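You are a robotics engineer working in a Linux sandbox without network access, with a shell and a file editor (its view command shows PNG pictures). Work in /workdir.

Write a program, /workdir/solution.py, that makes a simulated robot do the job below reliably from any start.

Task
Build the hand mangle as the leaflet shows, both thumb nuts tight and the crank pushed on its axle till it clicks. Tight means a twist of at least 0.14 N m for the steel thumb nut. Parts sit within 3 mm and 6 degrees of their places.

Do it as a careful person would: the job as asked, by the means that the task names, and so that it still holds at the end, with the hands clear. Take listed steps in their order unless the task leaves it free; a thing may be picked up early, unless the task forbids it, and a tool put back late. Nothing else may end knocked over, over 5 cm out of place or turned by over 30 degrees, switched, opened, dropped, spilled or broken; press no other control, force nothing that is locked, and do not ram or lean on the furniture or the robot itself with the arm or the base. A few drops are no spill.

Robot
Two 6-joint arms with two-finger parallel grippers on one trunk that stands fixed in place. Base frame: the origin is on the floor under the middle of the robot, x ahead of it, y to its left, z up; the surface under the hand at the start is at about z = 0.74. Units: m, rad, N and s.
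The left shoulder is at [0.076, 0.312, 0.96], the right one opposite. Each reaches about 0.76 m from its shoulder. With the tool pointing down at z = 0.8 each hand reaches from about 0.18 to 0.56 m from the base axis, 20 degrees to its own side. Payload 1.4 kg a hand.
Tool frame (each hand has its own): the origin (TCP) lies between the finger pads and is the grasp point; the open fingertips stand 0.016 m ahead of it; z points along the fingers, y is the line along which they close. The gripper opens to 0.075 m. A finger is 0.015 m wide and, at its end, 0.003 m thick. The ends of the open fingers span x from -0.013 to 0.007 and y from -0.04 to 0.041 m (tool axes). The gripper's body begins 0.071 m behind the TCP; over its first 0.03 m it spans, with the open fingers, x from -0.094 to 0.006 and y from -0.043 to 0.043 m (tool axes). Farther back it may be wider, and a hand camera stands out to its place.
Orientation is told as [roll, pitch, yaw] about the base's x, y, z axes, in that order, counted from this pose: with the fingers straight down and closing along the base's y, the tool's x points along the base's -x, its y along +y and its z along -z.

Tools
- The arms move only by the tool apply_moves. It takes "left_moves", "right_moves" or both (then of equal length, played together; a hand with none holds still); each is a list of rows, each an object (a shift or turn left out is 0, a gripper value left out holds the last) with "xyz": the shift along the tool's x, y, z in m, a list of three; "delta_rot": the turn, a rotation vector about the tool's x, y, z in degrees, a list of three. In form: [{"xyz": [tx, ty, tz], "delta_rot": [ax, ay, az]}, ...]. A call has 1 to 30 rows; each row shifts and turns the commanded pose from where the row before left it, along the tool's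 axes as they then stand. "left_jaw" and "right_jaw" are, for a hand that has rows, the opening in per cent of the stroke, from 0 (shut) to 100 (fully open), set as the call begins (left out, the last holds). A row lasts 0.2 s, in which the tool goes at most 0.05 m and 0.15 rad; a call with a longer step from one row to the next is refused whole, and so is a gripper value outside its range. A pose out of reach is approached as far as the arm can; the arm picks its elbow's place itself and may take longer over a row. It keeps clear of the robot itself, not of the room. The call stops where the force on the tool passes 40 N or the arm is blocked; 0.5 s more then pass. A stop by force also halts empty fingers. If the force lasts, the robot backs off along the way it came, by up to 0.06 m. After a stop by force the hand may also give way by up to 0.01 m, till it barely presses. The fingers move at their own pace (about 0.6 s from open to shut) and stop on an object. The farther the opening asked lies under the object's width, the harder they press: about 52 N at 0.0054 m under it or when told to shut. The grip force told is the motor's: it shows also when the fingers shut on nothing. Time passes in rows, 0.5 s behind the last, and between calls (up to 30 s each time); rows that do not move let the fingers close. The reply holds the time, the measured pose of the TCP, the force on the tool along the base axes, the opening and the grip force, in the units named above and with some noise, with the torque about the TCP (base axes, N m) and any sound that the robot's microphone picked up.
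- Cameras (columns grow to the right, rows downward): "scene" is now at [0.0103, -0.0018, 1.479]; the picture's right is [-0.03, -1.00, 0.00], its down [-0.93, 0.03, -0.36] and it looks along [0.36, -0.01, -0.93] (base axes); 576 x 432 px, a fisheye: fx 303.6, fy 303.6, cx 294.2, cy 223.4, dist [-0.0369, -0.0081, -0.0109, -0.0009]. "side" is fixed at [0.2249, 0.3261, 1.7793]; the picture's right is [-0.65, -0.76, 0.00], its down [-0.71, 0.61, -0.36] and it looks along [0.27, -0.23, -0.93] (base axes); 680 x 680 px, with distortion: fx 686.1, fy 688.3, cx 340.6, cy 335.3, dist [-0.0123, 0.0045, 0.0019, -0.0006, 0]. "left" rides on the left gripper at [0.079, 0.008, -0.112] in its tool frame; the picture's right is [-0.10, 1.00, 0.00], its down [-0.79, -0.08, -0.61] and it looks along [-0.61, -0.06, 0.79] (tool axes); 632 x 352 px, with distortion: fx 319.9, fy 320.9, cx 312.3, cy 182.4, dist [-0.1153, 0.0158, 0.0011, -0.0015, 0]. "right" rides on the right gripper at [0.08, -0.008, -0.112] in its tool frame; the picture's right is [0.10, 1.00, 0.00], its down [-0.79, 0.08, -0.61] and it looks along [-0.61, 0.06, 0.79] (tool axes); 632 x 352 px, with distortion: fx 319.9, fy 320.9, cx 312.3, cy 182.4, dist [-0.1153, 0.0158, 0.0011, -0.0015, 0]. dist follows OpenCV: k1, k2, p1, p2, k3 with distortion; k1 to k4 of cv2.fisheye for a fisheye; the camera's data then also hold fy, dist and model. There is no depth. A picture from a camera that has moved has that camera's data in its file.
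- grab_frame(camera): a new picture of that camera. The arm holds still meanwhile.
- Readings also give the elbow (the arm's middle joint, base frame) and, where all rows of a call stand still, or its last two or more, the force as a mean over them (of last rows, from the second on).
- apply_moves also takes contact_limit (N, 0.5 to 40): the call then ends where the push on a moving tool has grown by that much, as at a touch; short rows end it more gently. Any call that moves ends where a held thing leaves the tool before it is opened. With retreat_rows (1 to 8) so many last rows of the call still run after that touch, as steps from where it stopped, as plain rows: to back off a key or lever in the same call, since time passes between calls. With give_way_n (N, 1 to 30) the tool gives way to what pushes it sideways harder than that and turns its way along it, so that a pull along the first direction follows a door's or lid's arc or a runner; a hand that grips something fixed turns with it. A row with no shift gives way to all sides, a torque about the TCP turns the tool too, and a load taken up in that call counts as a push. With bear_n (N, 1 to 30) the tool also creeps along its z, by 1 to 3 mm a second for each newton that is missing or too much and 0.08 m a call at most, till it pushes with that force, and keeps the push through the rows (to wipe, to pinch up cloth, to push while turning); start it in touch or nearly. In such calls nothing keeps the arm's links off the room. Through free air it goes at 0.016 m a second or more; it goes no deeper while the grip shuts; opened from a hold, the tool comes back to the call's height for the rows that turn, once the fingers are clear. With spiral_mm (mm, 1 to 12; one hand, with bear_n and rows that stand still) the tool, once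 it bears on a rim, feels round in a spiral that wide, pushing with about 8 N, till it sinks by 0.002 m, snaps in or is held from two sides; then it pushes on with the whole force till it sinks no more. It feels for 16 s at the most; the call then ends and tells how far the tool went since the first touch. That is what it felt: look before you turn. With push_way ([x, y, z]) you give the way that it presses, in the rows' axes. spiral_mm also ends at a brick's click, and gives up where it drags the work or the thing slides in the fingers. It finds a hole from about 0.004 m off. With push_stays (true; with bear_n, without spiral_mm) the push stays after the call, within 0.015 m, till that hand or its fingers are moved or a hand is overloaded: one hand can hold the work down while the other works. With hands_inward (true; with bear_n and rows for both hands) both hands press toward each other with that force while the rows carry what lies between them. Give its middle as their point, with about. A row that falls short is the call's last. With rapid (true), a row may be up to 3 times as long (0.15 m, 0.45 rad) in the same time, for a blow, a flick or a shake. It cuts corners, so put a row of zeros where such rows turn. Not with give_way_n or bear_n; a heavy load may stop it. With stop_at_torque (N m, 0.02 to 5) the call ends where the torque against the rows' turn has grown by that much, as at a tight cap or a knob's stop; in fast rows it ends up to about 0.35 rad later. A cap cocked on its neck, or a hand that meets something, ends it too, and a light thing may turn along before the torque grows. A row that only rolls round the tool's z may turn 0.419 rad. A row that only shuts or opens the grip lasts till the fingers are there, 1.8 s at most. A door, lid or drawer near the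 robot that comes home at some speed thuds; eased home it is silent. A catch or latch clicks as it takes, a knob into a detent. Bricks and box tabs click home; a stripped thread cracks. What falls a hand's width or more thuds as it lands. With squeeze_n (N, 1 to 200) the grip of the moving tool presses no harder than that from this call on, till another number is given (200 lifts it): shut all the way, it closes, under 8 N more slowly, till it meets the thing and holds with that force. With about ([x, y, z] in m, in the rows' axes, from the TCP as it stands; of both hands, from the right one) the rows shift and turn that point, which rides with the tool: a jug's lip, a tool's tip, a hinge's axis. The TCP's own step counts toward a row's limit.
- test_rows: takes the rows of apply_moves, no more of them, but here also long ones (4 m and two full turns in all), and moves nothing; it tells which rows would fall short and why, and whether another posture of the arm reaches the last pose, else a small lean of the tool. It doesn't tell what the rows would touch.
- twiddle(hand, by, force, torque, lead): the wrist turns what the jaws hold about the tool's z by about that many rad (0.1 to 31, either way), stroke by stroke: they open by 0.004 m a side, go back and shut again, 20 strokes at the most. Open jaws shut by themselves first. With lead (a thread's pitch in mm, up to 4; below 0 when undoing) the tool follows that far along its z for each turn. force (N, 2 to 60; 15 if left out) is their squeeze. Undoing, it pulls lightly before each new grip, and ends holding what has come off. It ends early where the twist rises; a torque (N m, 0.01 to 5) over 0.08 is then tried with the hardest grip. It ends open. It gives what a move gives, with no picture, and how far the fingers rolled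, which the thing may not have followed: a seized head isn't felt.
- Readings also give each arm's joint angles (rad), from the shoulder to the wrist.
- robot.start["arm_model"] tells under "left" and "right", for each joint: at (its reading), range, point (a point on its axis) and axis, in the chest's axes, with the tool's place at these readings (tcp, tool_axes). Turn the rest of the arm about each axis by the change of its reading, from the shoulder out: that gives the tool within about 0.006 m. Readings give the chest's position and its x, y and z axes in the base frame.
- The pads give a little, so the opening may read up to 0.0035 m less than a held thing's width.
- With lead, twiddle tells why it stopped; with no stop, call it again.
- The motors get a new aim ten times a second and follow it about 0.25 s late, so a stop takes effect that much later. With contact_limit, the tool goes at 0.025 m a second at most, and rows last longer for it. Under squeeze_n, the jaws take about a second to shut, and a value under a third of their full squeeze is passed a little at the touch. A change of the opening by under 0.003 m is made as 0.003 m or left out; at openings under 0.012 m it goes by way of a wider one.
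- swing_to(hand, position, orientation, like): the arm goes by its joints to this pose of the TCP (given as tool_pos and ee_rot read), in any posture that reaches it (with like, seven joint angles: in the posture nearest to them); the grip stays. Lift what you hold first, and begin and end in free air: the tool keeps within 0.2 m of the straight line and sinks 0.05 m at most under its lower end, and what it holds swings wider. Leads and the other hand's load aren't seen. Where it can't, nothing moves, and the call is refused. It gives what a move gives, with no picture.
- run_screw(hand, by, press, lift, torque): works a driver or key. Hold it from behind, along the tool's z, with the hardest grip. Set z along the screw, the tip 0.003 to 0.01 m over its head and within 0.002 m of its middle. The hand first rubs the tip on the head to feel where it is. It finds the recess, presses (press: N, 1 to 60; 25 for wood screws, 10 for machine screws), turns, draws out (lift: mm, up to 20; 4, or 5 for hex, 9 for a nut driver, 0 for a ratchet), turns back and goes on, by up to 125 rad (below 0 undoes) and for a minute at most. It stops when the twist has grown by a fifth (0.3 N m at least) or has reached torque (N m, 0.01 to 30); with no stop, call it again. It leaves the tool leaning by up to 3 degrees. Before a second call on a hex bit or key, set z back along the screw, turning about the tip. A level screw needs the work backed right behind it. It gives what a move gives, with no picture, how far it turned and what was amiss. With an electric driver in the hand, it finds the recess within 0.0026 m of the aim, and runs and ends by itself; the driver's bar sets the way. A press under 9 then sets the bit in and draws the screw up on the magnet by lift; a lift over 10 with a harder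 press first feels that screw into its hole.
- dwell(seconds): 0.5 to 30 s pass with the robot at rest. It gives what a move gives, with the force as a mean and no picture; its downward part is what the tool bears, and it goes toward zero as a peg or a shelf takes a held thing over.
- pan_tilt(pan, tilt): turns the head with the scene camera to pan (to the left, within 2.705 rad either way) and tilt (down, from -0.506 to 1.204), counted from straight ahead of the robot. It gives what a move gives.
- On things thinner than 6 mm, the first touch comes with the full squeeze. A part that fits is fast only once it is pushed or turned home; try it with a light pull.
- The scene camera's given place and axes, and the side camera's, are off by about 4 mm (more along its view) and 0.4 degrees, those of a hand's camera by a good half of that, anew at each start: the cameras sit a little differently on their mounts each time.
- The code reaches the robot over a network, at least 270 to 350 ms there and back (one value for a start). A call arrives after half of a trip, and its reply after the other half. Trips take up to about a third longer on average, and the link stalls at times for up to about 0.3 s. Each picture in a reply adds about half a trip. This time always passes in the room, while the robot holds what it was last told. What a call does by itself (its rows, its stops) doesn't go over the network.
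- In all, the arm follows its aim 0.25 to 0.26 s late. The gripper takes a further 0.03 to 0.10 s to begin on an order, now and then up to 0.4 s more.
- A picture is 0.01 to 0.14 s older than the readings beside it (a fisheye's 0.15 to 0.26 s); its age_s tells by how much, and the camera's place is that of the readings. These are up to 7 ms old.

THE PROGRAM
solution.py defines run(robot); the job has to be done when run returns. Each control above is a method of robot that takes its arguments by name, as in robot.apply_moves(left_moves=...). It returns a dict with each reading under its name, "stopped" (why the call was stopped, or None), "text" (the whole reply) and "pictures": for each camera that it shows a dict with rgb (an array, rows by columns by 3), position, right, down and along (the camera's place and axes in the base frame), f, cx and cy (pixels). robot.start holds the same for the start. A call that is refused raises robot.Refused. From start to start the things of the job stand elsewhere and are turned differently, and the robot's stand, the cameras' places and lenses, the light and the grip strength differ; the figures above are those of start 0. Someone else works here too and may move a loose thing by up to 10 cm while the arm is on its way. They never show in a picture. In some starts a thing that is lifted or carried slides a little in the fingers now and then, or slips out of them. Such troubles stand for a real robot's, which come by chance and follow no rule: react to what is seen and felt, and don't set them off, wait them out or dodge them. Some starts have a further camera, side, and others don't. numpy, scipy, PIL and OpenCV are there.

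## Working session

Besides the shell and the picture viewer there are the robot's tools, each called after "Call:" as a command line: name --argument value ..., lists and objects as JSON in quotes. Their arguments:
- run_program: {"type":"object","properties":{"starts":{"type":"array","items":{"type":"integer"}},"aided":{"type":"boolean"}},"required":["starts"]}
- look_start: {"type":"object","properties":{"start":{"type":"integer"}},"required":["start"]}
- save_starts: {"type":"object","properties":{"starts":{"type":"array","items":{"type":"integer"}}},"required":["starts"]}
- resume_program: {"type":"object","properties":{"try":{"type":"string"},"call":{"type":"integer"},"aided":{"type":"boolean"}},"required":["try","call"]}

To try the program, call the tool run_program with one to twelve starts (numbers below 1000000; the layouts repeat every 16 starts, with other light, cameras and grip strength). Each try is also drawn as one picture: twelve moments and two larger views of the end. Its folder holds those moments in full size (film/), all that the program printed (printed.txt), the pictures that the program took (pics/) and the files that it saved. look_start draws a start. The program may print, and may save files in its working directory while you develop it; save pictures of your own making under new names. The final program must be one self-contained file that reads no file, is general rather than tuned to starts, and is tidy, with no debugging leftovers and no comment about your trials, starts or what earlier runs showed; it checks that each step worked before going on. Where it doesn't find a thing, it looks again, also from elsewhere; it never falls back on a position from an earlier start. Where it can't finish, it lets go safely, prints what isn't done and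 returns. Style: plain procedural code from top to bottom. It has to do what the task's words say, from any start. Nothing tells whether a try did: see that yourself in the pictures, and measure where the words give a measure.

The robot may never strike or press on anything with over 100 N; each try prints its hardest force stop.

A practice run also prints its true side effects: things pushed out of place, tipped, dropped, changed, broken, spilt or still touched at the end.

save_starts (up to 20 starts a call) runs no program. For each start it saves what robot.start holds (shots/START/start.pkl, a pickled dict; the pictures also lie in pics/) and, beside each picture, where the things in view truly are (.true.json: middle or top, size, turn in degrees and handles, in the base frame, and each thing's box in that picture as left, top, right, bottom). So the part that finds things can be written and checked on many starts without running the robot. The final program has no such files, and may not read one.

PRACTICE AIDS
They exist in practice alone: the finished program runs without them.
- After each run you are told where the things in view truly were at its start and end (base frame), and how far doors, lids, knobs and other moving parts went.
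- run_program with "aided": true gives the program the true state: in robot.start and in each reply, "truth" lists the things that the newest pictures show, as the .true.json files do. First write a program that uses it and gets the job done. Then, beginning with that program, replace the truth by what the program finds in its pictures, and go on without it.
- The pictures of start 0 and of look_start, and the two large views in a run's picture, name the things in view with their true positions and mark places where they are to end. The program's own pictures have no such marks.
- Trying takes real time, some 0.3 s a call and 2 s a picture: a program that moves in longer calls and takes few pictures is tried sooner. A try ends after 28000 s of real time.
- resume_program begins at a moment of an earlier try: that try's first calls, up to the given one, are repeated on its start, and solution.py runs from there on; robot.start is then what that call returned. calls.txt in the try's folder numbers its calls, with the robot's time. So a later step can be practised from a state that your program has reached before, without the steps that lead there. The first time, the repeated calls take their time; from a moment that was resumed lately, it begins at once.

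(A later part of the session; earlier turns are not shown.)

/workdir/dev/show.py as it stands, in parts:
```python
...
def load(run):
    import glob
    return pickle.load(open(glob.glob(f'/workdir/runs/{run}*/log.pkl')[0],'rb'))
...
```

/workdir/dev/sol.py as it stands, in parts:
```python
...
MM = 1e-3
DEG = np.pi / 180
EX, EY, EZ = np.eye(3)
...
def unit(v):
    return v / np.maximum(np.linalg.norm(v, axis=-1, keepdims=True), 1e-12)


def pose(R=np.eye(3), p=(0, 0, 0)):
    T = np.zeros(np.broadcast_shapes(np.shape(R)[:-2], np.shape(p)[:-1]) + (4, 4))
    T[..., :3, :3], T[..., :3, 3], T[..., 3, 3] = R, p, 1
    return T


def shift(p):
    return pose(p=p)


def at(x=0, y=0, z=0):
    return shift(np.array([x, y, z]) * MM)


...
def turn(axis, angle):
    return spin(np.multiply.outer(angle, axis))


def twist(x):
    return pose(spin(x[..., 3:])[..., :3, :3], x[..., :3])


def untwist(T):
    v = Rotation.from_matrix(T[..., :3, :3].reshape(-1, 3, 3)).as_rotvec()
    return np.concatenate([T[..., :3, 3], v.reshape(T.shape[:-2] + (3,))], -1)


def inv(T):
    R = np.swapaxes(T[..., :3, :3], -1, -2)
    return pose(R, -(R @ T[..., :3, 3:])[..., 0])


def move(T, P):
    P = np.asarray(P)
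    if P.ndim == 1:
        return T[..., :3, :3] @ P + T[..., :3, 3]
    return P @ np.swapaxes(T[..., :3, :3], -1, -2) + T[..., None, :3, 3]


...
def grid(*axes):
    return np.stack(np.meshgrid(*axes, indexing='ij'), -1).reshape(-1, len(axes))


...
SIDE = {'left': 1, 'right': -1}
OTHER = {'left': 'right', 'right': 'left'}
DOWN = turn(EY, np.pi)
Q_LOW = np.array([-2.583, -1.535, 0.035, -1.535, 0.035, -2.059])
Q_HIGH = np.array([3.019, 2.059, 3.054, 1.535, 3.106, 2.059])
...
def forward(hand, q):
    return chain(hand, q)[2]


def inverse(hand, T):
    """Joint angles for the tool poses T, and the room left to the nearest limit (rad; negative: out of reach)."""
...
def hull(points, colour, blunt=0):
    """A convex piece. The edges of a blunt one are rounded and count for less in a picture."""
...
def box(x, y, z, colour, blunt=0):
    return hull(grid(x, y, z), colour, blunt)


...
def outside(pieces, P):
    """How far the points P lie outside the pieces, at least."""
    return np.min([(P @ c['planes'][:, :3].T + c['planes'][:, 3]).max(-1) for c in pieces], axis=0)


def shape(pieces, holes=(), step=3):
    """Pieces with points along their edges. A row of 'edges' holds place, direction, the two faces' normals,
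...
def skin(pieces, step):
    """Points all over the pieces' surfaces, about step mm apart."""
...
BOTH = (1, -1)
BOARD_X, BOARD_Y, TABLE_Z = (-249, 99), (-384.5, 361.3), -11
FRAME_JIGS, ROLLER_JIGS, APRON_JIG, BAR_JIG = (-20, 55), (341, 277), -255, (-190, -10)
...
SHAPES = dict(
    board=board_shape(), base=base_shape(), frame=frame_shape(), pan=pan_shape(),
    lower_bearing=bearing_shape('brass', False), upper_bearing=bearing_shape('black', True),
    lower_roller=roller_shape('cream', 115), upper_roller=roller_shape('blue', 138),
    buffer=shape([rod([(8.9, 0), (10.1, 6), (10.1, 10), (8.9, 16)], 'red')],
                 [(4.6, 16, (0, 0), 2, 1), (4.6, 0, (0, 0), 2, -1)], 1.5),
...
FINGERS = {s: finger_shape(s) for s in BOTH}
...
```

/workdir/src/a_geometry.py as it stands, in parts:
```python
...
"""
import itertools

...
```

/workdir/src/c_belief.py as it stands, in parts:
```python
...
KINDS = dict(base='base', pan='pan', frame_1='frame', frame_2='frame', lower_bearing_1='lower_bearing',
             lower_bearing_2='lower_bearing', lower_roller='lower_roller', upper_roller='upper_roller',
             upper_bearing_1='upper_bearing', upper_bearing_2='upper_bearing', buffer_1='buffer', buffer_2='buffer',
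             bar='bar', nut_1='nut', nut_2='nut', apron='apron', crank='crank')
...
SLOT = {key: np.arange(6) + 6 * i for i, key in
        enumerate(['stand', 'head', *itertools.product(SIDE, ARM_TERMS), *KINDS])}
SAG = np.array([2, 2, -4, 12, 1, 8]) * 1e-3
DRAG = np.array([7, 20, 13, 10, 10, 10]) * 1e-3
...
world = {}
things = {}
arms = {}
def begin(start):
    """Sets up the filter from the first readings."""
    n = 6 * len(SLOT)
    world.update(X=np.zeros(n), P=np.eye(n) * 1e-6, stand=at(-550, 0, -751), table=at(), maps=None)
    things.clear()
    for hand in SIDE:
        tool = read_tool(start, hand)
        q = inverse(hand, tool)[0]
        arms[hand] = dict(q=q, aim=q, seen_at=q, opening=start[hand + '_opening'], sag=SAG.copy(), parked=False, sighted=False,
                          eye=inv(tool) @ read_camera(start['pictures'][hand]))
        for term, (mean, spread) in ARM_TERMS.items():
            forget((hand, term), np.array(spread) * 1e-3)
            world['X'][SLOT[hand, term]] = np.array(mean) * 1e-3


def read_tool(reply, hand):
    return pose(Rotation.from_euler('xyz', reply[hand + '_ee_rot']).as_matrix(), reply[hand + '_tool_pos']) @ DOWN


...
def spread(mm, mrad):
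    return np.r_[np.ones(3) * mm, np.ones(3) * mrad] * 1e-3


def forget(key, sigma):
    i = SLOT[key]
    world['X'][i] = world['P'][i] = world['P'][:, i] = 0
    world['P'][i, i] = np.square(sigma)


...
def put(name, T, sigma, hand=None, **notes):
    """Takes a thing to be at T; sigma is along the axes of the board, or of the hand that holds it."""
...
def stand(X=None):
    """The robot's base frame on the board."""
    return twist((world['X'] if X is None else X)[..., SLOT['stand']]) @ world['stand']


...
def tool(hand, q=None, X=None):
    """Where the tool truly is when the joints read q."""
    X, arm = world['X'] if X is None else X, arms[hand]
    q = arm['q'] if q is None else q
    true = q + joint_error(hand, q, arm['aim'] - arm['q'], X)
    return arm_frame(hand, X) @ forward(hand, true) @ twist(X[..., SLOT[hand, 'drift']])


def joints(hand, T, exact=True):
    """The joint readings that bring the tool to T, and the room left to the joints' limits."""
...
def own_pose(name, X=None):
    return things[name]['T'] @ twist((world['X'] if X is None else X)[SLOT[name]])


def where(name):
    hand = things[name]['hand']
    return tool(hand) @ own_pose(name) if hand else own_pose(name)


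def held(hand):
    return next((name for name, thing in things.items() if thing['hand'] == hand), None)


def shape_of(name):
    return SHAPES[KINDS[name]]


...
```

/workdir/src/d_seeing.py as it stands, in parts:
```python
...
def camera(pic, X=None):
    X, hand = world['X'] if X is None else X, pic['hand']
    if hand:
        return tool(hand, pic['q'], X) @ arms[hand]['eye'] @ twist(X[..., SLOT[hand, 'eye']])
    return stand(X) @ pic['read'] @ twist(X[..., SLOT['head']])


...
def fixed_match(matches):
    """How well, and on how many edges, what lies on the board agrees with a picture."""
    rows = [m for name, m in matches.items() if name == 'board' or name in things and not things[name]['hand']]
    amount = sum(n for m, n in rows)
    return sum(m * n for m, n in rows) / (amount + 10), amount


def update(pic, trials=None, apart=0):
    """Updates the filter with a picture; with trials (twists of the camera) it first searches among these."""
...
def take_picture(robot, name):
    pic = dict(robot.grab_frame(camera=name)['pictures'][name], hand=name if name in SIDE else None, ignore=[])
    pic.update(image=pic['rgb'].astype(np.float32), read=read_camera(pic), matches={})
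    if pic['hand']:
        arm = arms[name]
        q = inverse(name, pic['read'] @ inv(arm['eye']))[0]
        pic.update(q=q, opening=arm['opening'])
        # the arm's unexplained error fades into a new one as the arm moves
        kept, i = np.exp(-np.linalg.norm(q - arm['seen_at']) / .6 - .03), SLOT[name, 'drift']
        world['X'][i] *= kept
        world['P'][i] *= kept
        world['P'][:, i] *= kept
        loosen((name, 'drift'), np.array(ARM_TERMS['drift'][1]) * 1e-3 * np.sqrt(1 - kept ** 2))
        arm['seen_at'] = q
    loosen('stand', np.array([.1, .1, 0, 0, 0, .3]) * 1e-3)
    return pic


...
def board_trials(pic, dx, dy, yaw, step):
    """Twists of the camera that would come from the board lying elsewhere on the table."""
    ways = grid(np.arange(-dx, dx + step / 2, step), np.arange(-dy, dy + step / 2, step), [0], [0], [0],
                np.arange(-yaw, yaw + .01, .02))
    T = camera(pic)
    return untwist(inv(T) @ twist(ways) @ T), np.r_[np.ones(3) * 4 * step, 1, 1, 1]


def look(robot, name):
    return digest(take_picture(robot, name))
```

View /workdir/v/a.png

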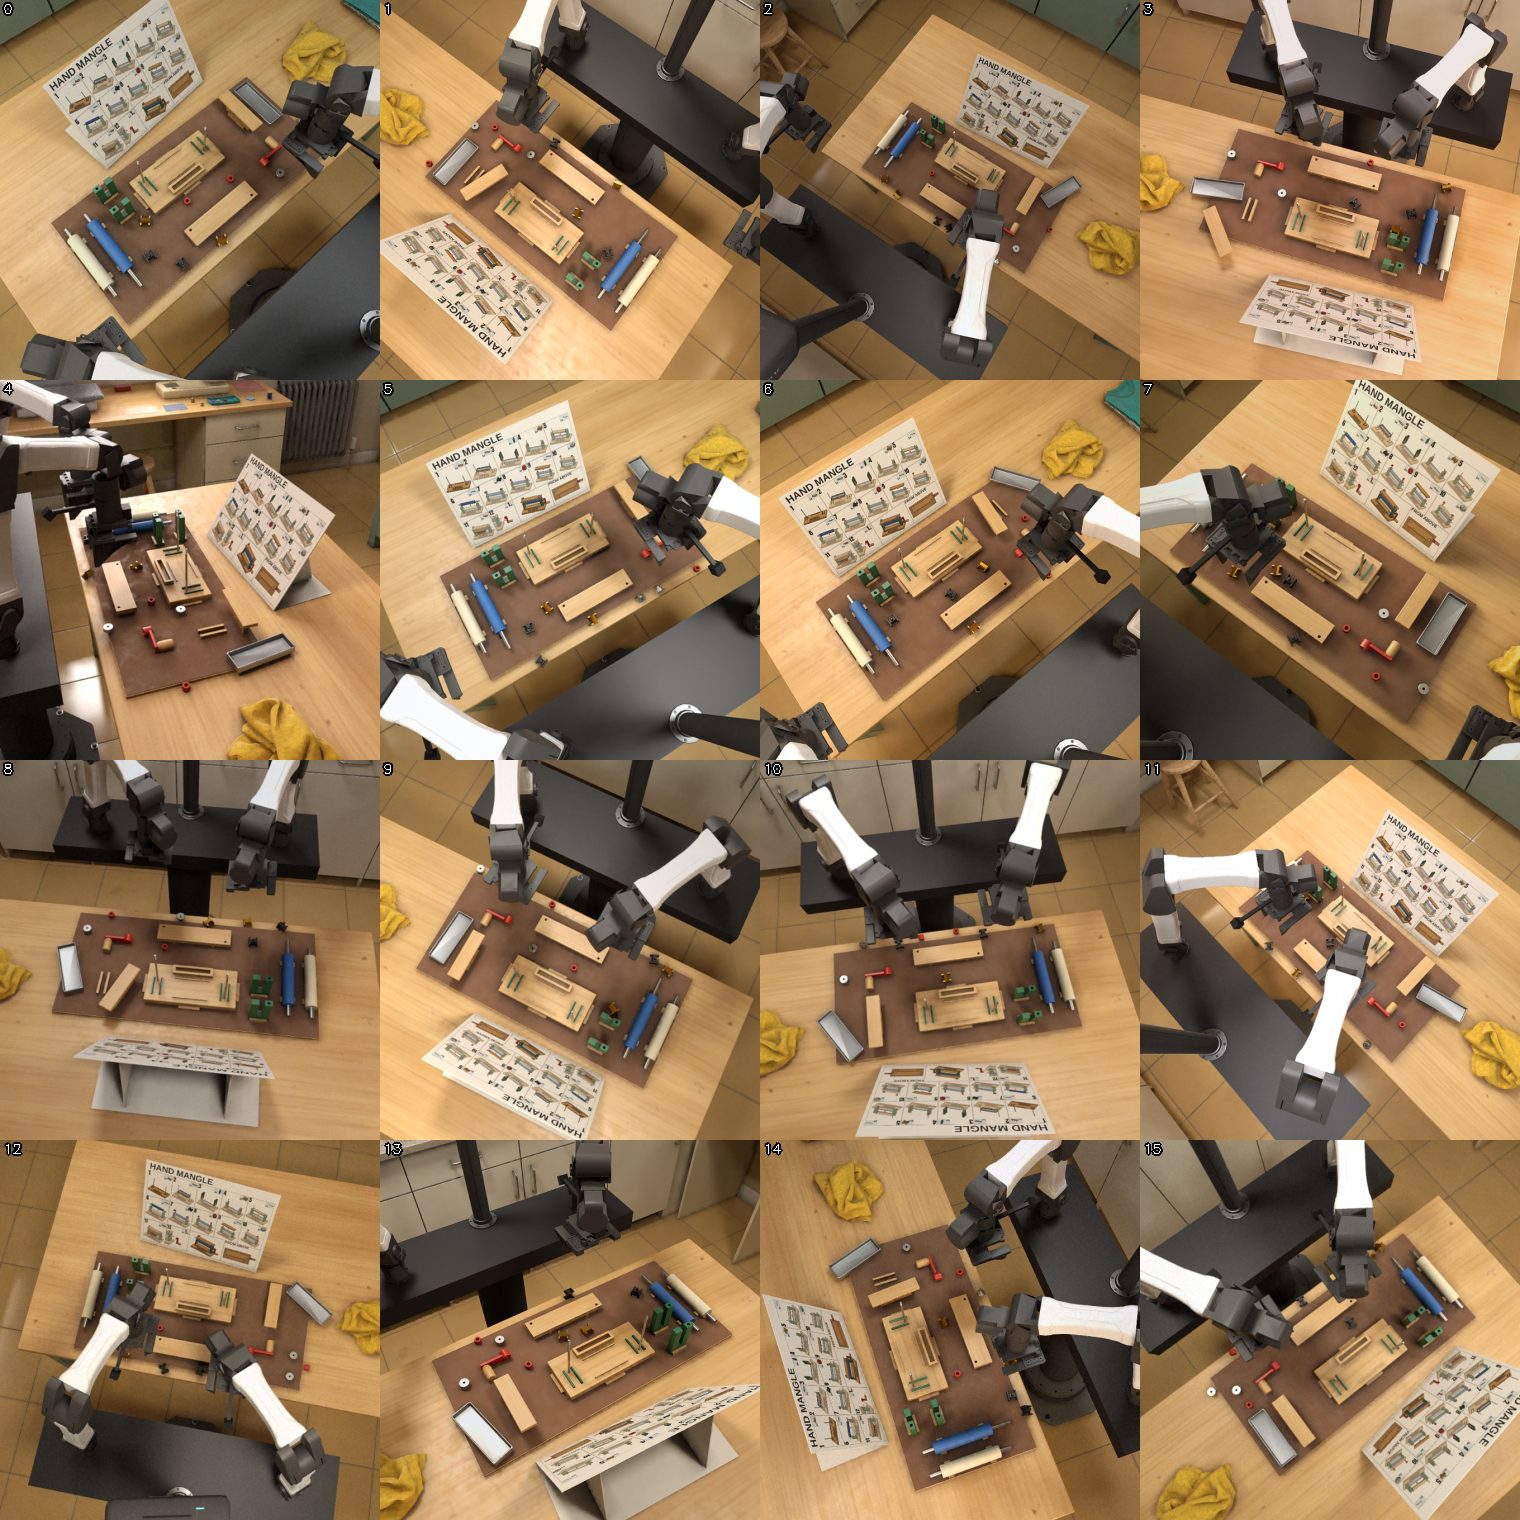

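```bash
cd /workdir; ls runs/004_start0/pics | sed -n 9,14p; python3 - <<'EOF'
s=open('src/d_seeing.py').read()
s=s.replace("""        arm = arms[name]
        q = inverse(name, pic['read'] @ inv(arm['eye']))[0]
        pic.update(q=q, opening=arm['opening'])
        # the arm's unexplained error fades into a new one as the arm moves
        kept, i = np.exp(-np.linalg.norm(q - arm['seen_at']) / .6 - .03), SLOT[name, 'drift']
""","""        arm = arms[name]
        pic.update(opening=arm['opening'])
        # the arm's unexplained error fades into a new one as the arm moves
        kept, i = np.exp(-np.linalg.norm(arm['q'] - arm['seen_at']) / .6 - .03), SLOT[name, 'drift']
""").replace("arm['seen_at'] = q\n","arm['seen_at'] = arm['q']\n").replace("tool(hand, pic['q'], X) @","tool(hand, X=X) @")
open('src/d_seeing.py','w').write(s)
s=open('src/c_belief.py').read()
s=s.replace("sag=SAG.copy(), parked=False, sighted=False,\n                          eye=","lag=np.array([SAG + DRAG, SAG - DRAG]),\n                          sighted=False, eye=")
open('src/c_belief.py','w').write(s)
EOF
cat > src/e_moving.py <<'EOF'
# ---------------------------------------------------------------- keeping clear

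ROOM = shape([box((-280, 900), (-900, 900), (-60, TABLE_Z), 'wood'),
              hull([(x + z * .25, y, z) for x in (135, 300) for y in (-290, 330) for z in (-11, 320)], 'white'),
              box((-280, 400), (-900, -500), (-11, 45), 'white')], step=900)
TRUNK = shape([box((-200, 155), (-375, 375), (820, 890), 'black'), box((-200, 70), (-80, 80), (0, 1600), 'black')] +
              [box((0, 125), (245 * s, 355 * s), (890, 1010), 'black') for s in BOTH], step=900)


def balls(points, radius):
    points = np.reshape(points, (-1, 3))
    return np.c_[points, np.full(len(points), radius * MM)]


BODY_BALLS = np.vstack([
    balls(grid(np.linspace(-84, -3, 6), np.linspace(-35, 35, 6), [-77]) * MM, 12),
    balls(grid([-72, -44, -16], [-22, 0, 22], [-98]) * MM, 24), balls(grid([-44], [0], [-125]) * MM, 38),
    balls(grid([-44], [0], [-165, -220]) * MM, 54), balls(grid(np.arange(0, 70, 16), [0], [-122]) * MM, 17),
    balls(grid([82], [0], [-120]) * MM, 25)])
FINGER_BALLS = {s: np.vstack([balls(skin(FINGERS[s]['pieces'][:1], 4.5), 0), balls(skin(FINGERS[s]['pieces'][1:], 11), 1)])
                for s in BOTH}
SKIN = {kind: skin(SHAPES[kind]['pieces'], max(5, SHAPES[kind]['radius'] / MM / 10)) for kind in set(KINDS.values())}


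def finger_balls(opening):
    return np.vstack([FINGER_BALLS[s] + [0, s * opening / 2, 0, 0] for s in BOTH])


def hand_balls(opening):
    return np.vstack([BODY_BALLS, finger_balls(opening)])


def laden_balls(hand):
    name, B = held(hand), hand_balls(arms[hand]['opening'])
    return np.vstack([B, balls(move(own_pose(name), SKIN[KINDS[name]]), 0)]) if name else B


def obstacles(*but):
    posed = dict(room=(ROOM, world['table']), trunk=(TRUNK, stand()), board=(SHAPES['board'], at()))
    posed.update({name: (shape_of(name), own_pose(name)) for name, thing in things.items() if not thing['hand']})
    return [item for name, item in posed.items() if name not in but]


def clearance(T, B, posed, far=.03):
    """For each pose T: the gap between the balls B, carried by it, and the posed shapes (at most far)."""
    P = np.ascontiguousarray(move(np.reshape(T, (-1, 4, 4)), B[:, :3]).reshape(-1, 3).T, np.float32)
    radius = np.tile(B[:, 3], len(P.T) // len(B)).astype(np.float32)
    gap = np.full(len(radius), far)

    def near(i, V):
        low, high = V.min(0) - far, V.max(0) + far
        for k in (2, 1, 0):
            i = i[np.abs(P[k, i] - (low[k] + high[k]) / 2) < (high[k] - low[k]) / 2 + radius[i]]
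        return i

    everywhere = np.arange(len(radius))
    for body, M in posed:
        some = near(everywhere, move(M, body['V']))
        for c in body['pieces'] if len(some) else ():
            i = near(some, move(M, c['V']))
            gap[i] = np.minimum(gap[i], outside([c], move(inv(M), P[:, i].T)) - radius[i])
    return gap.reshape(np.shape(T)[:-2] + (len(B),)).min(-1)


# ---------------------------------------------------------------- moving the arms
# The joints are soft and have friction, so each trails its command by a lag that depends on the way it last moved.

WIND_UP = np.array([8, 20, 20, 14, 10, 10]) * 1e-3


class Stopped(Exception):
    """A move ended early."""


def note(reply):
    for hand, arm in arms.items():
        arm.update(q=inverse(hand, read_tool(reply, hand))[0], opening=reply[hand + '_opening'])
    return reply


def strides(hand, path):
    T = forward(hand, path)
    return untwist(inv(T[:-1]) @ T[1:])


def lengths(steps, shift_per_row, turn_per_row):
    return np.maximum(np.linalg.norm(steps[:, :3], axis=1) / shift_per_row, np.linalg.norm(steps[:, 3:], axis=1) / turn_per_row)


def between(path, s):
    return np.array([np.interp(s, np.arange(len(path)), column) for column in np.transpose(path)]).T


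def play(robot, aims, **options):
    """Commands joint angles, a row at a time; aims holds a path for each hand that moves."""
    paths = {hand: np.vstack([arms[hand]['aim'], np.clip(path, Q_LOW + .005, Q_HIGH - .005)]) for hand, path in aims.items()}
    cuts = np.max([lengths(strides(hand, path), .045, .14) for hand, path in paths.items()], axis=0).astype(int) + 1
    s = np.r_[0, np.cumsum(np.repeat(1 / cuts, cuts))]
    for first in range(0, len(s) - 1, 30):
        rows = {}
        for hand, path in paths.items():
            part = between(path, s[first:first + 31])
            rows[hand + '_moves'] = [dict(xyz=x[:3].tolist(), delta_rot=(x[3:] / DEG).tolist()) for x in strides(hand, part)]
            arms[hand]['aim'] = part[-1]
        reply = note(robot.apply_moves(**rows, **options))
        if reply['stopped']:
            for hand in aims:
                lose_aim(hand)
            raise Stopped(reply['stopped'])
    return reply


def lose_aim(hand):
    arms[hand].update(aim=arms[hand]['q'] - arms[hand]['lag'].mean(0), adrift=True)


def regain_aim(robot, hand):
    """After a call that moved the command by itself, sets it anew. The hand has to be in free air."""
    arm = arms[hand]
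    if arm['adrift']:
        T = forward(hand, arm['aim'])
        note(robot.swing_to(hand=hand, position=T[:3, 3].tolist(), like=np.insert(arm['aim'], 2, 0).tolist(),
                            orientation=Rotation.from_matrix((T @ DOWN)[:3, :3]).as_euler('xyz').tolist()))
        arm['adrift'] = False


def paced(hand, corners, speed=.03):
    """Rows along straight lines in the joints, with a gentle start and end; speed is in m a row."""
    dense = between(corners, np.linspace(0, len(corners) - 1, 20 * len(corners) - 19))
    s = np.r_[0, np.cumsum(lengths(strides(hand, dense), speed, speed * 4.2) + 1e-9)]
    count = int(s[-1]) + 2
    pace = np.cumsum(np.minimum(np.minimum(np.arange(count), np.arange(count)[::-1]) + 1, 2))
    return between(dense, np.interp(pace / pace[-1] * s[-1], s, np.arange(len(dense))))


def ahead_of(hand, path):
    """The commands under which the readings follow the path; also each joint's last way and how far it went so."""
    arm = arms[hand]
    way = (arm['q'] - arm['aim'] < arm['lag'].mean(0)).astype(int)
    turned_at, extreme, aims = arm['q'].copy(), arm['q'].copy(), []
    for q in path:
        onward = (q - extreme) * (2 * way - 1)
        turning = onward < -1e-3
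        way = np.where(turning, 1 - way, way)
        turned_at, extreme = np.where(turning, extreme, turned_at), np.where(turning | (onward > 0), q, extreme)
        aims.append(q - arm['lag'][way, np.arange(6)])
    return np.array(aims), way, np.abs(extreme - turned_at)


def glide(robot, hand, path, free=True, **options):
    """Leads the readings along the path. From a move in free air it learns the joints' lag."""
    arm = arms[hand]
    aims, way, run = ahead_of(hand, path)
    play(robot, {hand: np.vstack([aims, aims[-1]])}, **options)
    if free:
        j = np.flatnonzero(run > .7 * WIND_UP)
        usual = np.array([SAG + DRAG, SAG - DRAG])[way[j], j]
        arm['lag'][way[j], j] = np.clip((arm['q'] - arm['aim'])[j], usual - .02, usual + .02)


def line(hand, start, end, step):
    """The joints' rows for a straight move of the tool."""
    x = untwist(inv(start) @ end)
    count = int(lengths(x[None], step, step * 6)[0]) + 1
    return joints(hand, start @ twist(np.outer(np.arange(1, count + 1) / count, x)))[0]


def run_up(hand, T, way, run):
    """A path that ends with a straight run to T along the way, and in which every joint arrives with its known lag."""
    start = shift(-way * run) @ T
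    first, second, last = joints(hand, np.array([shift(-way * .009) @ start, start, T]))[0]
    sense = np.where(last >= first, 1, -1)
    wound = second - sense * np.maximum(np.abs(second - first), WIND_UP - np.abs(last - second))
    return np.vstack([paced(hand, [arms[hand]['q'], wound], .012), between([wound, second], [.33, .67, 1]),
                      line(hand, start, T, max(.003, run / 6))])


def raised(q, angle):
    """The arm lifted at the shoulder, the tool still pointing about the same way."""
    return np.clip(q + np.multiply.outer(angle, [0, -1, 0, 1, 0, 0]), Q_LOW + .05, Q_HIGH - .05)


def route(hand, goal):
    """Corners of the cheapest clear way in the joints from here to the goal."""
    q, lifts = arms[hand]['q'], np.array([0, .08, .17, .28, .42, .6])
    ways = [np.array([q, raised(q, a), raised(goal, b), goal]) for a, b in grid(lifts, lifts) if abs(a - b) < .45]
    s = np.r_[.5, np.linspace(1, 2, 5 + int(np.abs(goal - q).max() * 14)), 2.5]
    T = tool(hand, np.array([between(way, np.r_[0, s, 3]) for way in ways]))
    B = laden_balls(hand)
    gaps = clearance(T, np.vstack([B[:len(BODY_BALLS)], B[len(BODY_BALLS)::2]]), obstacles())
    steps = np.linalg.norm(np.diff(T[..., :3, 3], axis=1), axis=2) + .1 * np.linalg.norm(np.diff(T[..., :3, 0], axis=1), axis=2)
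    tight = np.maximum(.028 - (gaps[:, 1:] + gaps[:, :-1]) / 2, 0) / .01
    worse = np.maximum(np.minimum(gaps[:, [0, -1]].min(1), .01) - gaps.min(1), 0) / .01
    return ways[np.argmin((steps * (1 + 2 * tight ** 2)).sum(1) + worse)]


def park_pose(hand):
    return inverse(hand, at(300, 520 * SIDE[hand], 1010) @ turn(EZ, .6 * SIDE[hand]) @ turn(EY, -.3) @ DOWN)[0]


def travel(robot, hand, goal, **options):
    """Takes a hand to the joint angles goal, the other one having made way."""
    other = OTHER[hand]
    if np.abs(arms[other]['q'] - park_pose(other)).max() > .2:
        glide(robot, other, paced(other, route(other, park_pose(other))))
    regain_aim(robot, hand)
    glide(robot, hand, paced(hand, route(hand, goal)), **options)


def jaws(robot, hand, opening, rows=2, **options):
    arm = arms[hand]
    return play(robot, {hand: [arm['aim']] * rows}, **{hand + '_jaw': float(np.clip(opening / .075, 0, 1) * 100)}, **options)


def relax(hand):
    """The command under which the arm stays where it is without pressing on anything."""
    return arms[hand]['q'] - arms[hand]['lag'].mean(0)


# ---------------------------------------------------------------- looking from somewhere

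def view_pose(hand, target, distance, bearing, elevation):
    """Tool poses whose camera has the target in the part of the picture that the fingers leave free."""
    sight = turn(EZ, bearing) @ turn(EY, elevation) @ pose(np.array([[0, 0, 1], [1, 0, 0], [0, 1, 0]]))
    return shift(target) @ sight @ shift(np.multiply.outer(-distance, EZ)) @ turn(EX, -15 * DEG) @ inv(arms[hand]['eye'])


def view(robot, target, distance=.25, hands=tuple(SIDE), askew=0):
    """Looks at a point from a good place; askew (rad) asks for a view more from one side."""
    best = []
    for hand in hands:
        toward = target - move(stand(), [.06, .3 * SIDE[hand], .96])
        d, aside, elevation = grid(distance * np.array([.85, 1, 1.2]), np.arange(-60, 61, 20) * DEG, np.arange(30, 71, 10) * DEG).T
        T = view_pose(hand, target, d, np.arctan2(toward[1], toward[0]) + aside, elevation)
        q, room = joints(hand, T, False)
        eyes = (T @ arms[hand]['eye'])[:, :3, 3]
        rays = target + unit(eyes - target)[:, None] * np.arange(.05, .2, .01)[:, None]
        score = (np.minimum(room, .15) * 30 + clearance(T, laden_balls(hand), obstacles()) * 300 +
                 clearance(shift(rays), balls(np.zeros(3), 0), obstacles(), .012).min(1) * 80 -
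                 (aside - askew) ** 2 - 3 * (elevation - 55 * DEG) ** 2 - 8 * (d / distance - 1) ** 2 -
                 2 * np.linalg.norm(toward[:2]) - .1 * np.abs(q - arms[hand]['q']).sum(1))
        best.append((score.max(), hand, q[score.argmax()]))
    score, hand, q = max(best, key=lambda option: option[0])
    travel(robot, hand, q, **({} if held(hand) else {hand + '_jaw': 100}))
    return look(robot, hand)


EOF
sed -i "s/sighted=False, eye=/sighted=False, adrift=False, eye=/" src/c_belief.py
cat > src/g_start.py <<'EOF'
# ---------------------------------------------------------------- finding the kit

JIG_PLACES = dict(
    frame_1=at(FRAME_JIGS[0], 195) @ turn(EZ, np.pi / 2), frame_2=at(FRAME_JIGS[1], 195) @ turn(EZ, np.pi / 2),
    lower_roller=at(-65, ROLLER_JIGS[0], 17) @ turn(EZ, -np.pi / 2), upper_roller=at(-65, ROLLER_JIGS[1], 17) @ turn(EZ, -np.pi / 2),
    bar=at(*BAR_JIG, 8))
ON_FLAT = np.array([1, 1, .1, .1, .1, 1])


def find_board(robot):
    """Finds the board with the head camera."""
    for tilt in (1.1, .95, 1.2):
        note(robot.pan_tilt(pan=0, tilt=tilt))
        note(robot.dwell(seconds=.5))
        pic = take_picture(robot, 'scene')
        forget('head', spread(4, 8))
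        forget('stand', np.array([100, 100, 4, .1, .1, 200]) * 1e-3)
        put('base', at(), spread(.01, .01))
        for name, T in JIG_PLACES.items():
            put(name, T, spread(1, 15) * ON_FLAT)
        X, P, matches = update(pic, *board_trials(pic, .14, .18, .24, .008))
        if matches.get('board', (0, 0))[0] > .35:
            world.update(X=X, P=P)
            return True
    return False


EOF
./mk; cat > dev/harness.py <<'EOF'


# ================= dev harness (never in the final program)
import pickle, copy, time as _time, os, json, traceback
np.set_printoptions(precision=1, suppress=True, linewidth=200)
DEV = dict(calls=0, time=0, log=None, truth=None)


def _state():
    return dict(world=world, things=things, arms=arms)


def record(kind, **data):
    if DEV['log'] is None:
        DEV['log'] = open('log.pkl', 'wb')
    pickle.dump(dict(kind=kind, call=DEV['calls'], time=DEV['time'], **data), DEV['log'])
    DEV['log'].flush()


class Spy:
    def __init__(self, robot):
        self.robot, self.start, self.Refused = robot, robot.start, robot.Refused
        record('start', reply=robot.start)

    def __getattr__(self, name):
        def call(**k):
            r = getattr(self.robot, name)(**k)
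            DEV['calls'] += 1
            DEV['time'] = r.get('time', DEV['time'])
            DEV['truth'] = r.get('truth', DEV['truth'])
            if name == 'grab_frame':
                record('picture', reply=r, state=_state(), camera=k['camera'])
            else:
                record('move', name=name, reply=r, aims={h: a['aim'] for h, a in arms.items()},
                       options={a: b for a, b in k.items() if not a.endswith('_moves')},
                       rows={a: b for a, b in k.items() if a.endswith('_moves')})
            if r.get('stopped'):
                say('STOPPED', name, r['stopped'])
            return r
        return call


def say(*a):
    print(f"[{DEV['calls']} {DEV['time']:.0f}s]", *a, flush=True)
EOF
cat > dev/x_survey.py <<'EOF'


def run(robot):
    robot = Spy(robot)
    begin(robot.start)
    play(robot, {h: between([arms[h]['q'], raised(arms[h]['q'], .1), park_pose(h)], np.r_[.5, np.linspace(1, 2, 14), 2, 2]) for h in SIDE})
    say(find_board(robot), untwist(inv(stand())) * 1e3)
    for hand, x, y, d in (('left', -60, 120, .3), ('left', -60, 290, .27), ('left', -200, 270, .24), ('left', -185, 70, .24),
                          ('right', -60, -130, .3), ('right', -185, -110, .24), ('right', -180, -320, .24), ('right', 10, -310, .29)):
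        pic = view(robot, np.array([x, y, 0]) * MM, d, [hand])
        say(hand, x, y, '%.2f %d' % fixed_match(pic['matches']), arms[hand]['sighted'], (arms[hand]['q'] - arms[hand]['aim']) * 1e3)
    say(untwist(inv(stand())) * 1e3)
    for hand, x, y in (('right', -245, -200), ('left', -245, 150)):
        pic = view(robot, np.array([x, y, 0]) * MM, .18, [hand], -.7 * SIDE[hand])
        say(hand, x, y, '%.2f %d' % fixed_match(pic['matches']))
    arms[hand]['adrift'] = True
    q = arms[hand]['q'].copy()
    regain_aim(robot, hand)
    say('resync', (arms[hand]['q'] - q) * 1e3)
    record('end', state=_state())
EOF
./mk dev/harness.py dev/x_survey.py
cat > dev/fake.py <<'EOF'
"""kinematic stand-in for the robot: rows move a commanded pose, no pictures"""
import pickle,numpy as np,sol
from scipy.spatial.transform import Rotation
class Fake:
    class Refused(Exception): pass
    def __init__(s,start):
        s.start=pickle.load(open(f'/workdir/shots/{start}/start.pkl','rb'));s.T={h:sol.read_tool(s.start,h) for h in sol.SIDE};s.o={h:.075 for h in sol.SIDE};s.t=0
    def reply(s):
        r=dict(stopped=None,time=s.t)
        for h,T in s.T.items():
            r[h+'_tool_pos']=T[:3,3];r[h+'_ee_rot']=Rotation.from_matrix((T@sol.DOWN)[:3,:3]).as_euler('xyz');r[h+'_opening']=s.o[h]
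        return r
    def apply_moves(s,**k):
        for h in sol.SIDE:
            for row in k.get(h+'_moves',[]):
                x=np.r_[row['xyz'],np.radians(row['delta_rot'])];assert np.linalg.norm(x[:3])<=.05 and np.linalg.norm(x[3:])<=.15,x
                s.T[h]=s.T[h]@sol.twist(x)
            if h+'_jaw' in k: s.o[h]=k[h+'_jaw']*.00075
        s.t+=.85+.2*max(len(k.get(h+'_moves',[])) for h in sol.SIDE);return s.reply()
    def pan_tilt(s,**k): return s.reply()
    def dwell(s,**k): return s.reply()
    def grab_frame(s,camera): return s.start
EOF
cat > dev/t_a.py <<'EOF'
import sys,time;sys.path.insert(0,'/workdir/dev')
t=time.time()
from sol import *
import sol,fake
print('import',time.time()-t,len(BODY_BALLS),len(FINGER_BALLS[1]),{k:len(v) for k,v in SKIN.items()})
np.set_printoptions(precision=1,suppress=True,linewidth=160)
for s in range(16):
    robot=fake.Fake(s);begin(robot.start);t=time.time()
    print(s,find_board(robot),untwist(inv(stand()))*1e3,'%.1f'%(time.time()-t))
sol.look=lambda r,h:None
play(robot, {h: between([arms[h]['q'], raised(arms[h]['q'], .1), park_pose(h)], np.r_[.5, np.linspace(1, 2, 14), 2, 2]) for h in SIDE})
for hand, x, y, d in (('left', -60, 120, .3), ('left', -60, 290, .27), ('left', -200, 270, .24), ('left', -185, 70, .24),
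                          ('right', -60, -130, .3), ('right', -185, -110, .24), ('right', -180, -320, .24), ('right', 10, -310, .29)):
    t=time.time();view(robot, np.array([x, y, 0]) * MM, d, [hand]);C=tool(hand)@arms[hand]['eye']
    print(hand,x,y,'%.2f'%(time.time()-t),robot.t,C[:3,3]*1e3,C[:3,2]*10,arms[hand]['q'],clearance(tool(hand),laden_balls(hand),obstacles())*1e3)
EOF
OMP_NUM_THREADS=1 python3 dev/t_a.py
```

```text
005_left.json
005_left.png
007_left.json
007_left.png
011_left.json
011_left.png
1049 solution.py
1113 solution.py
import 1.3189525604248047 54 200 {'bar': 210, 'frame': 456, 'lower_bearing': 178, 'buffer': 74, 'pan': 229, 'upper_bearing': 190, 'lower_roller': 152, 'nut': 75, 'base': 384, 'crank': 392, 'upper_roller': 128, 'apron': 369}
0 True [596.3  68.7 750.9  -0.   -0.   -9.2] 1.4
1 True [591.2 -24.4 751.   -0.   -0.    7.3] 1.4
2 True [597.3 -28.3 752.4  -0.   -0.    0.6] 1.4
3 True [551.2  18.8 749.8   0.   -0.    5.1] 1.3
4 True [545.5 -31.2 749.3  -0.   -0.   -2.5] 1.3
5 True [536.3  28.  750.8   0.    0.    7.8] 1.2
6 True [599.2 -84.7 749.8  -0.    0.    0.5] 1.2
7 True [543.8  22.2 752.    0.   -0.    1.2] 1.2
8 True [596.3  72.8 750.1  -0.   -0.   -2.2] 1.4
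9 True [540.1  13.7 754.1   0.    0.   -3.6] 1.4
10 True [542.4  29.1 750.2   0.   -0.    2.4] 1.4
11 True [543.2 -27.7 751.1   0.   -0.   -2.4] 1.5
12 True [586.2  66.5 751.7  -0.   -0.  -11.2] 1.4
13 True [546.   72.8 752.5   0.   -0.    2.9] 1.3
14 True [591.1 -32.  753.5   0.    0.    1.1] 1.3
15 True [535.8  21.2 752.    0.   -0.   -0.3] 1.4
left -60 120 0.04 8.3 [-195.1  170.3  253.4] [ 6.7 -2.5 -7. ] [0.4 0.5 1.4 1.  1.6 0.1] 30.0
left -60 290 0.03 10.75 [-199.   290.3  237. ] [ 7.1  0.1 -7. ] [-0.   0.5  1.6  0.9  1.6  0.1] 30.0
left -200 270 0.04 13.0 [-319.6  273.8  208.1] [ 7.1 -0.2 -7. ] [0.  0.1 2.2 0.7 1.6 0.1] 30.0
left -185 70 0.04 15.45 [-310.2  159.8  183.6] [ 6.7 -4.8 -5.7] [0.6 0.2 2.2 0.5 1.6 0.1] 30.0
right -60 -130 0.08 24.15 [-191.6 -189.1  253.1] [ 6.5  3.  -7. ] [0.4 0.6 1.3 1.1 1.6 0.1] 30.0
right -185 -110 0.03 26.2 [-284.3 -184.2  210.5] [ 5.7  4.3 -7. ] [0.6 0.3 1.9 0.8 1.6 0.1] 30.0
right -180 -320 0.03 28.849999999999998 [-299.7 -322.1  208.1] [ 7.1 -0.  -7. ] [-0.   0.1  2.2  0.7  1.6  0.1] 30.0
right 10 -310 0.03 31.099999999999998 [-176.2 -314.3  221.6] [ 8.2  0.2 -5.7] [0.  0.4 1.6 0.8 1.6 0.1] 30.0
```

```bash
cd /workdir; sed -i '1,/^import cv2/s/^import itertools$/import itertools\nimport os\n\nos.environ.setdefault("OMP_NUM_THREADS", "1")\nos.environ.setdefault("OPENBLAS_NUM_THREADS", "1")/' src/a_geometry.py; head -20 src/a_geometry.py; ./mk dev/harness.py dev/x_survey.py
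```

```text
"""Builds the hand mangle.

Everything is reckoned in the frame of the work board: the origin lies on the board under the middle of the
mangle's base, x points away from the robot, y along the rollers, z up. Shapes are given in mm, poses in m.
"""
import itertools
import os

os.environ.setdefault("OMP_NUM_THREADS", "1")
os.environ.setdefault("OPENBLAS_NUM_THREADS", "1")

import cv2
import numpy as np
from scipy.spatial import ConvexHull
from scipy.spatial.transform import Rotation

cv2.setNumThreads(1)
MM = 1e-3
DEG = np.pi / 180
EX, EY, EZ = np.eye(3)
1117 solution.py
```

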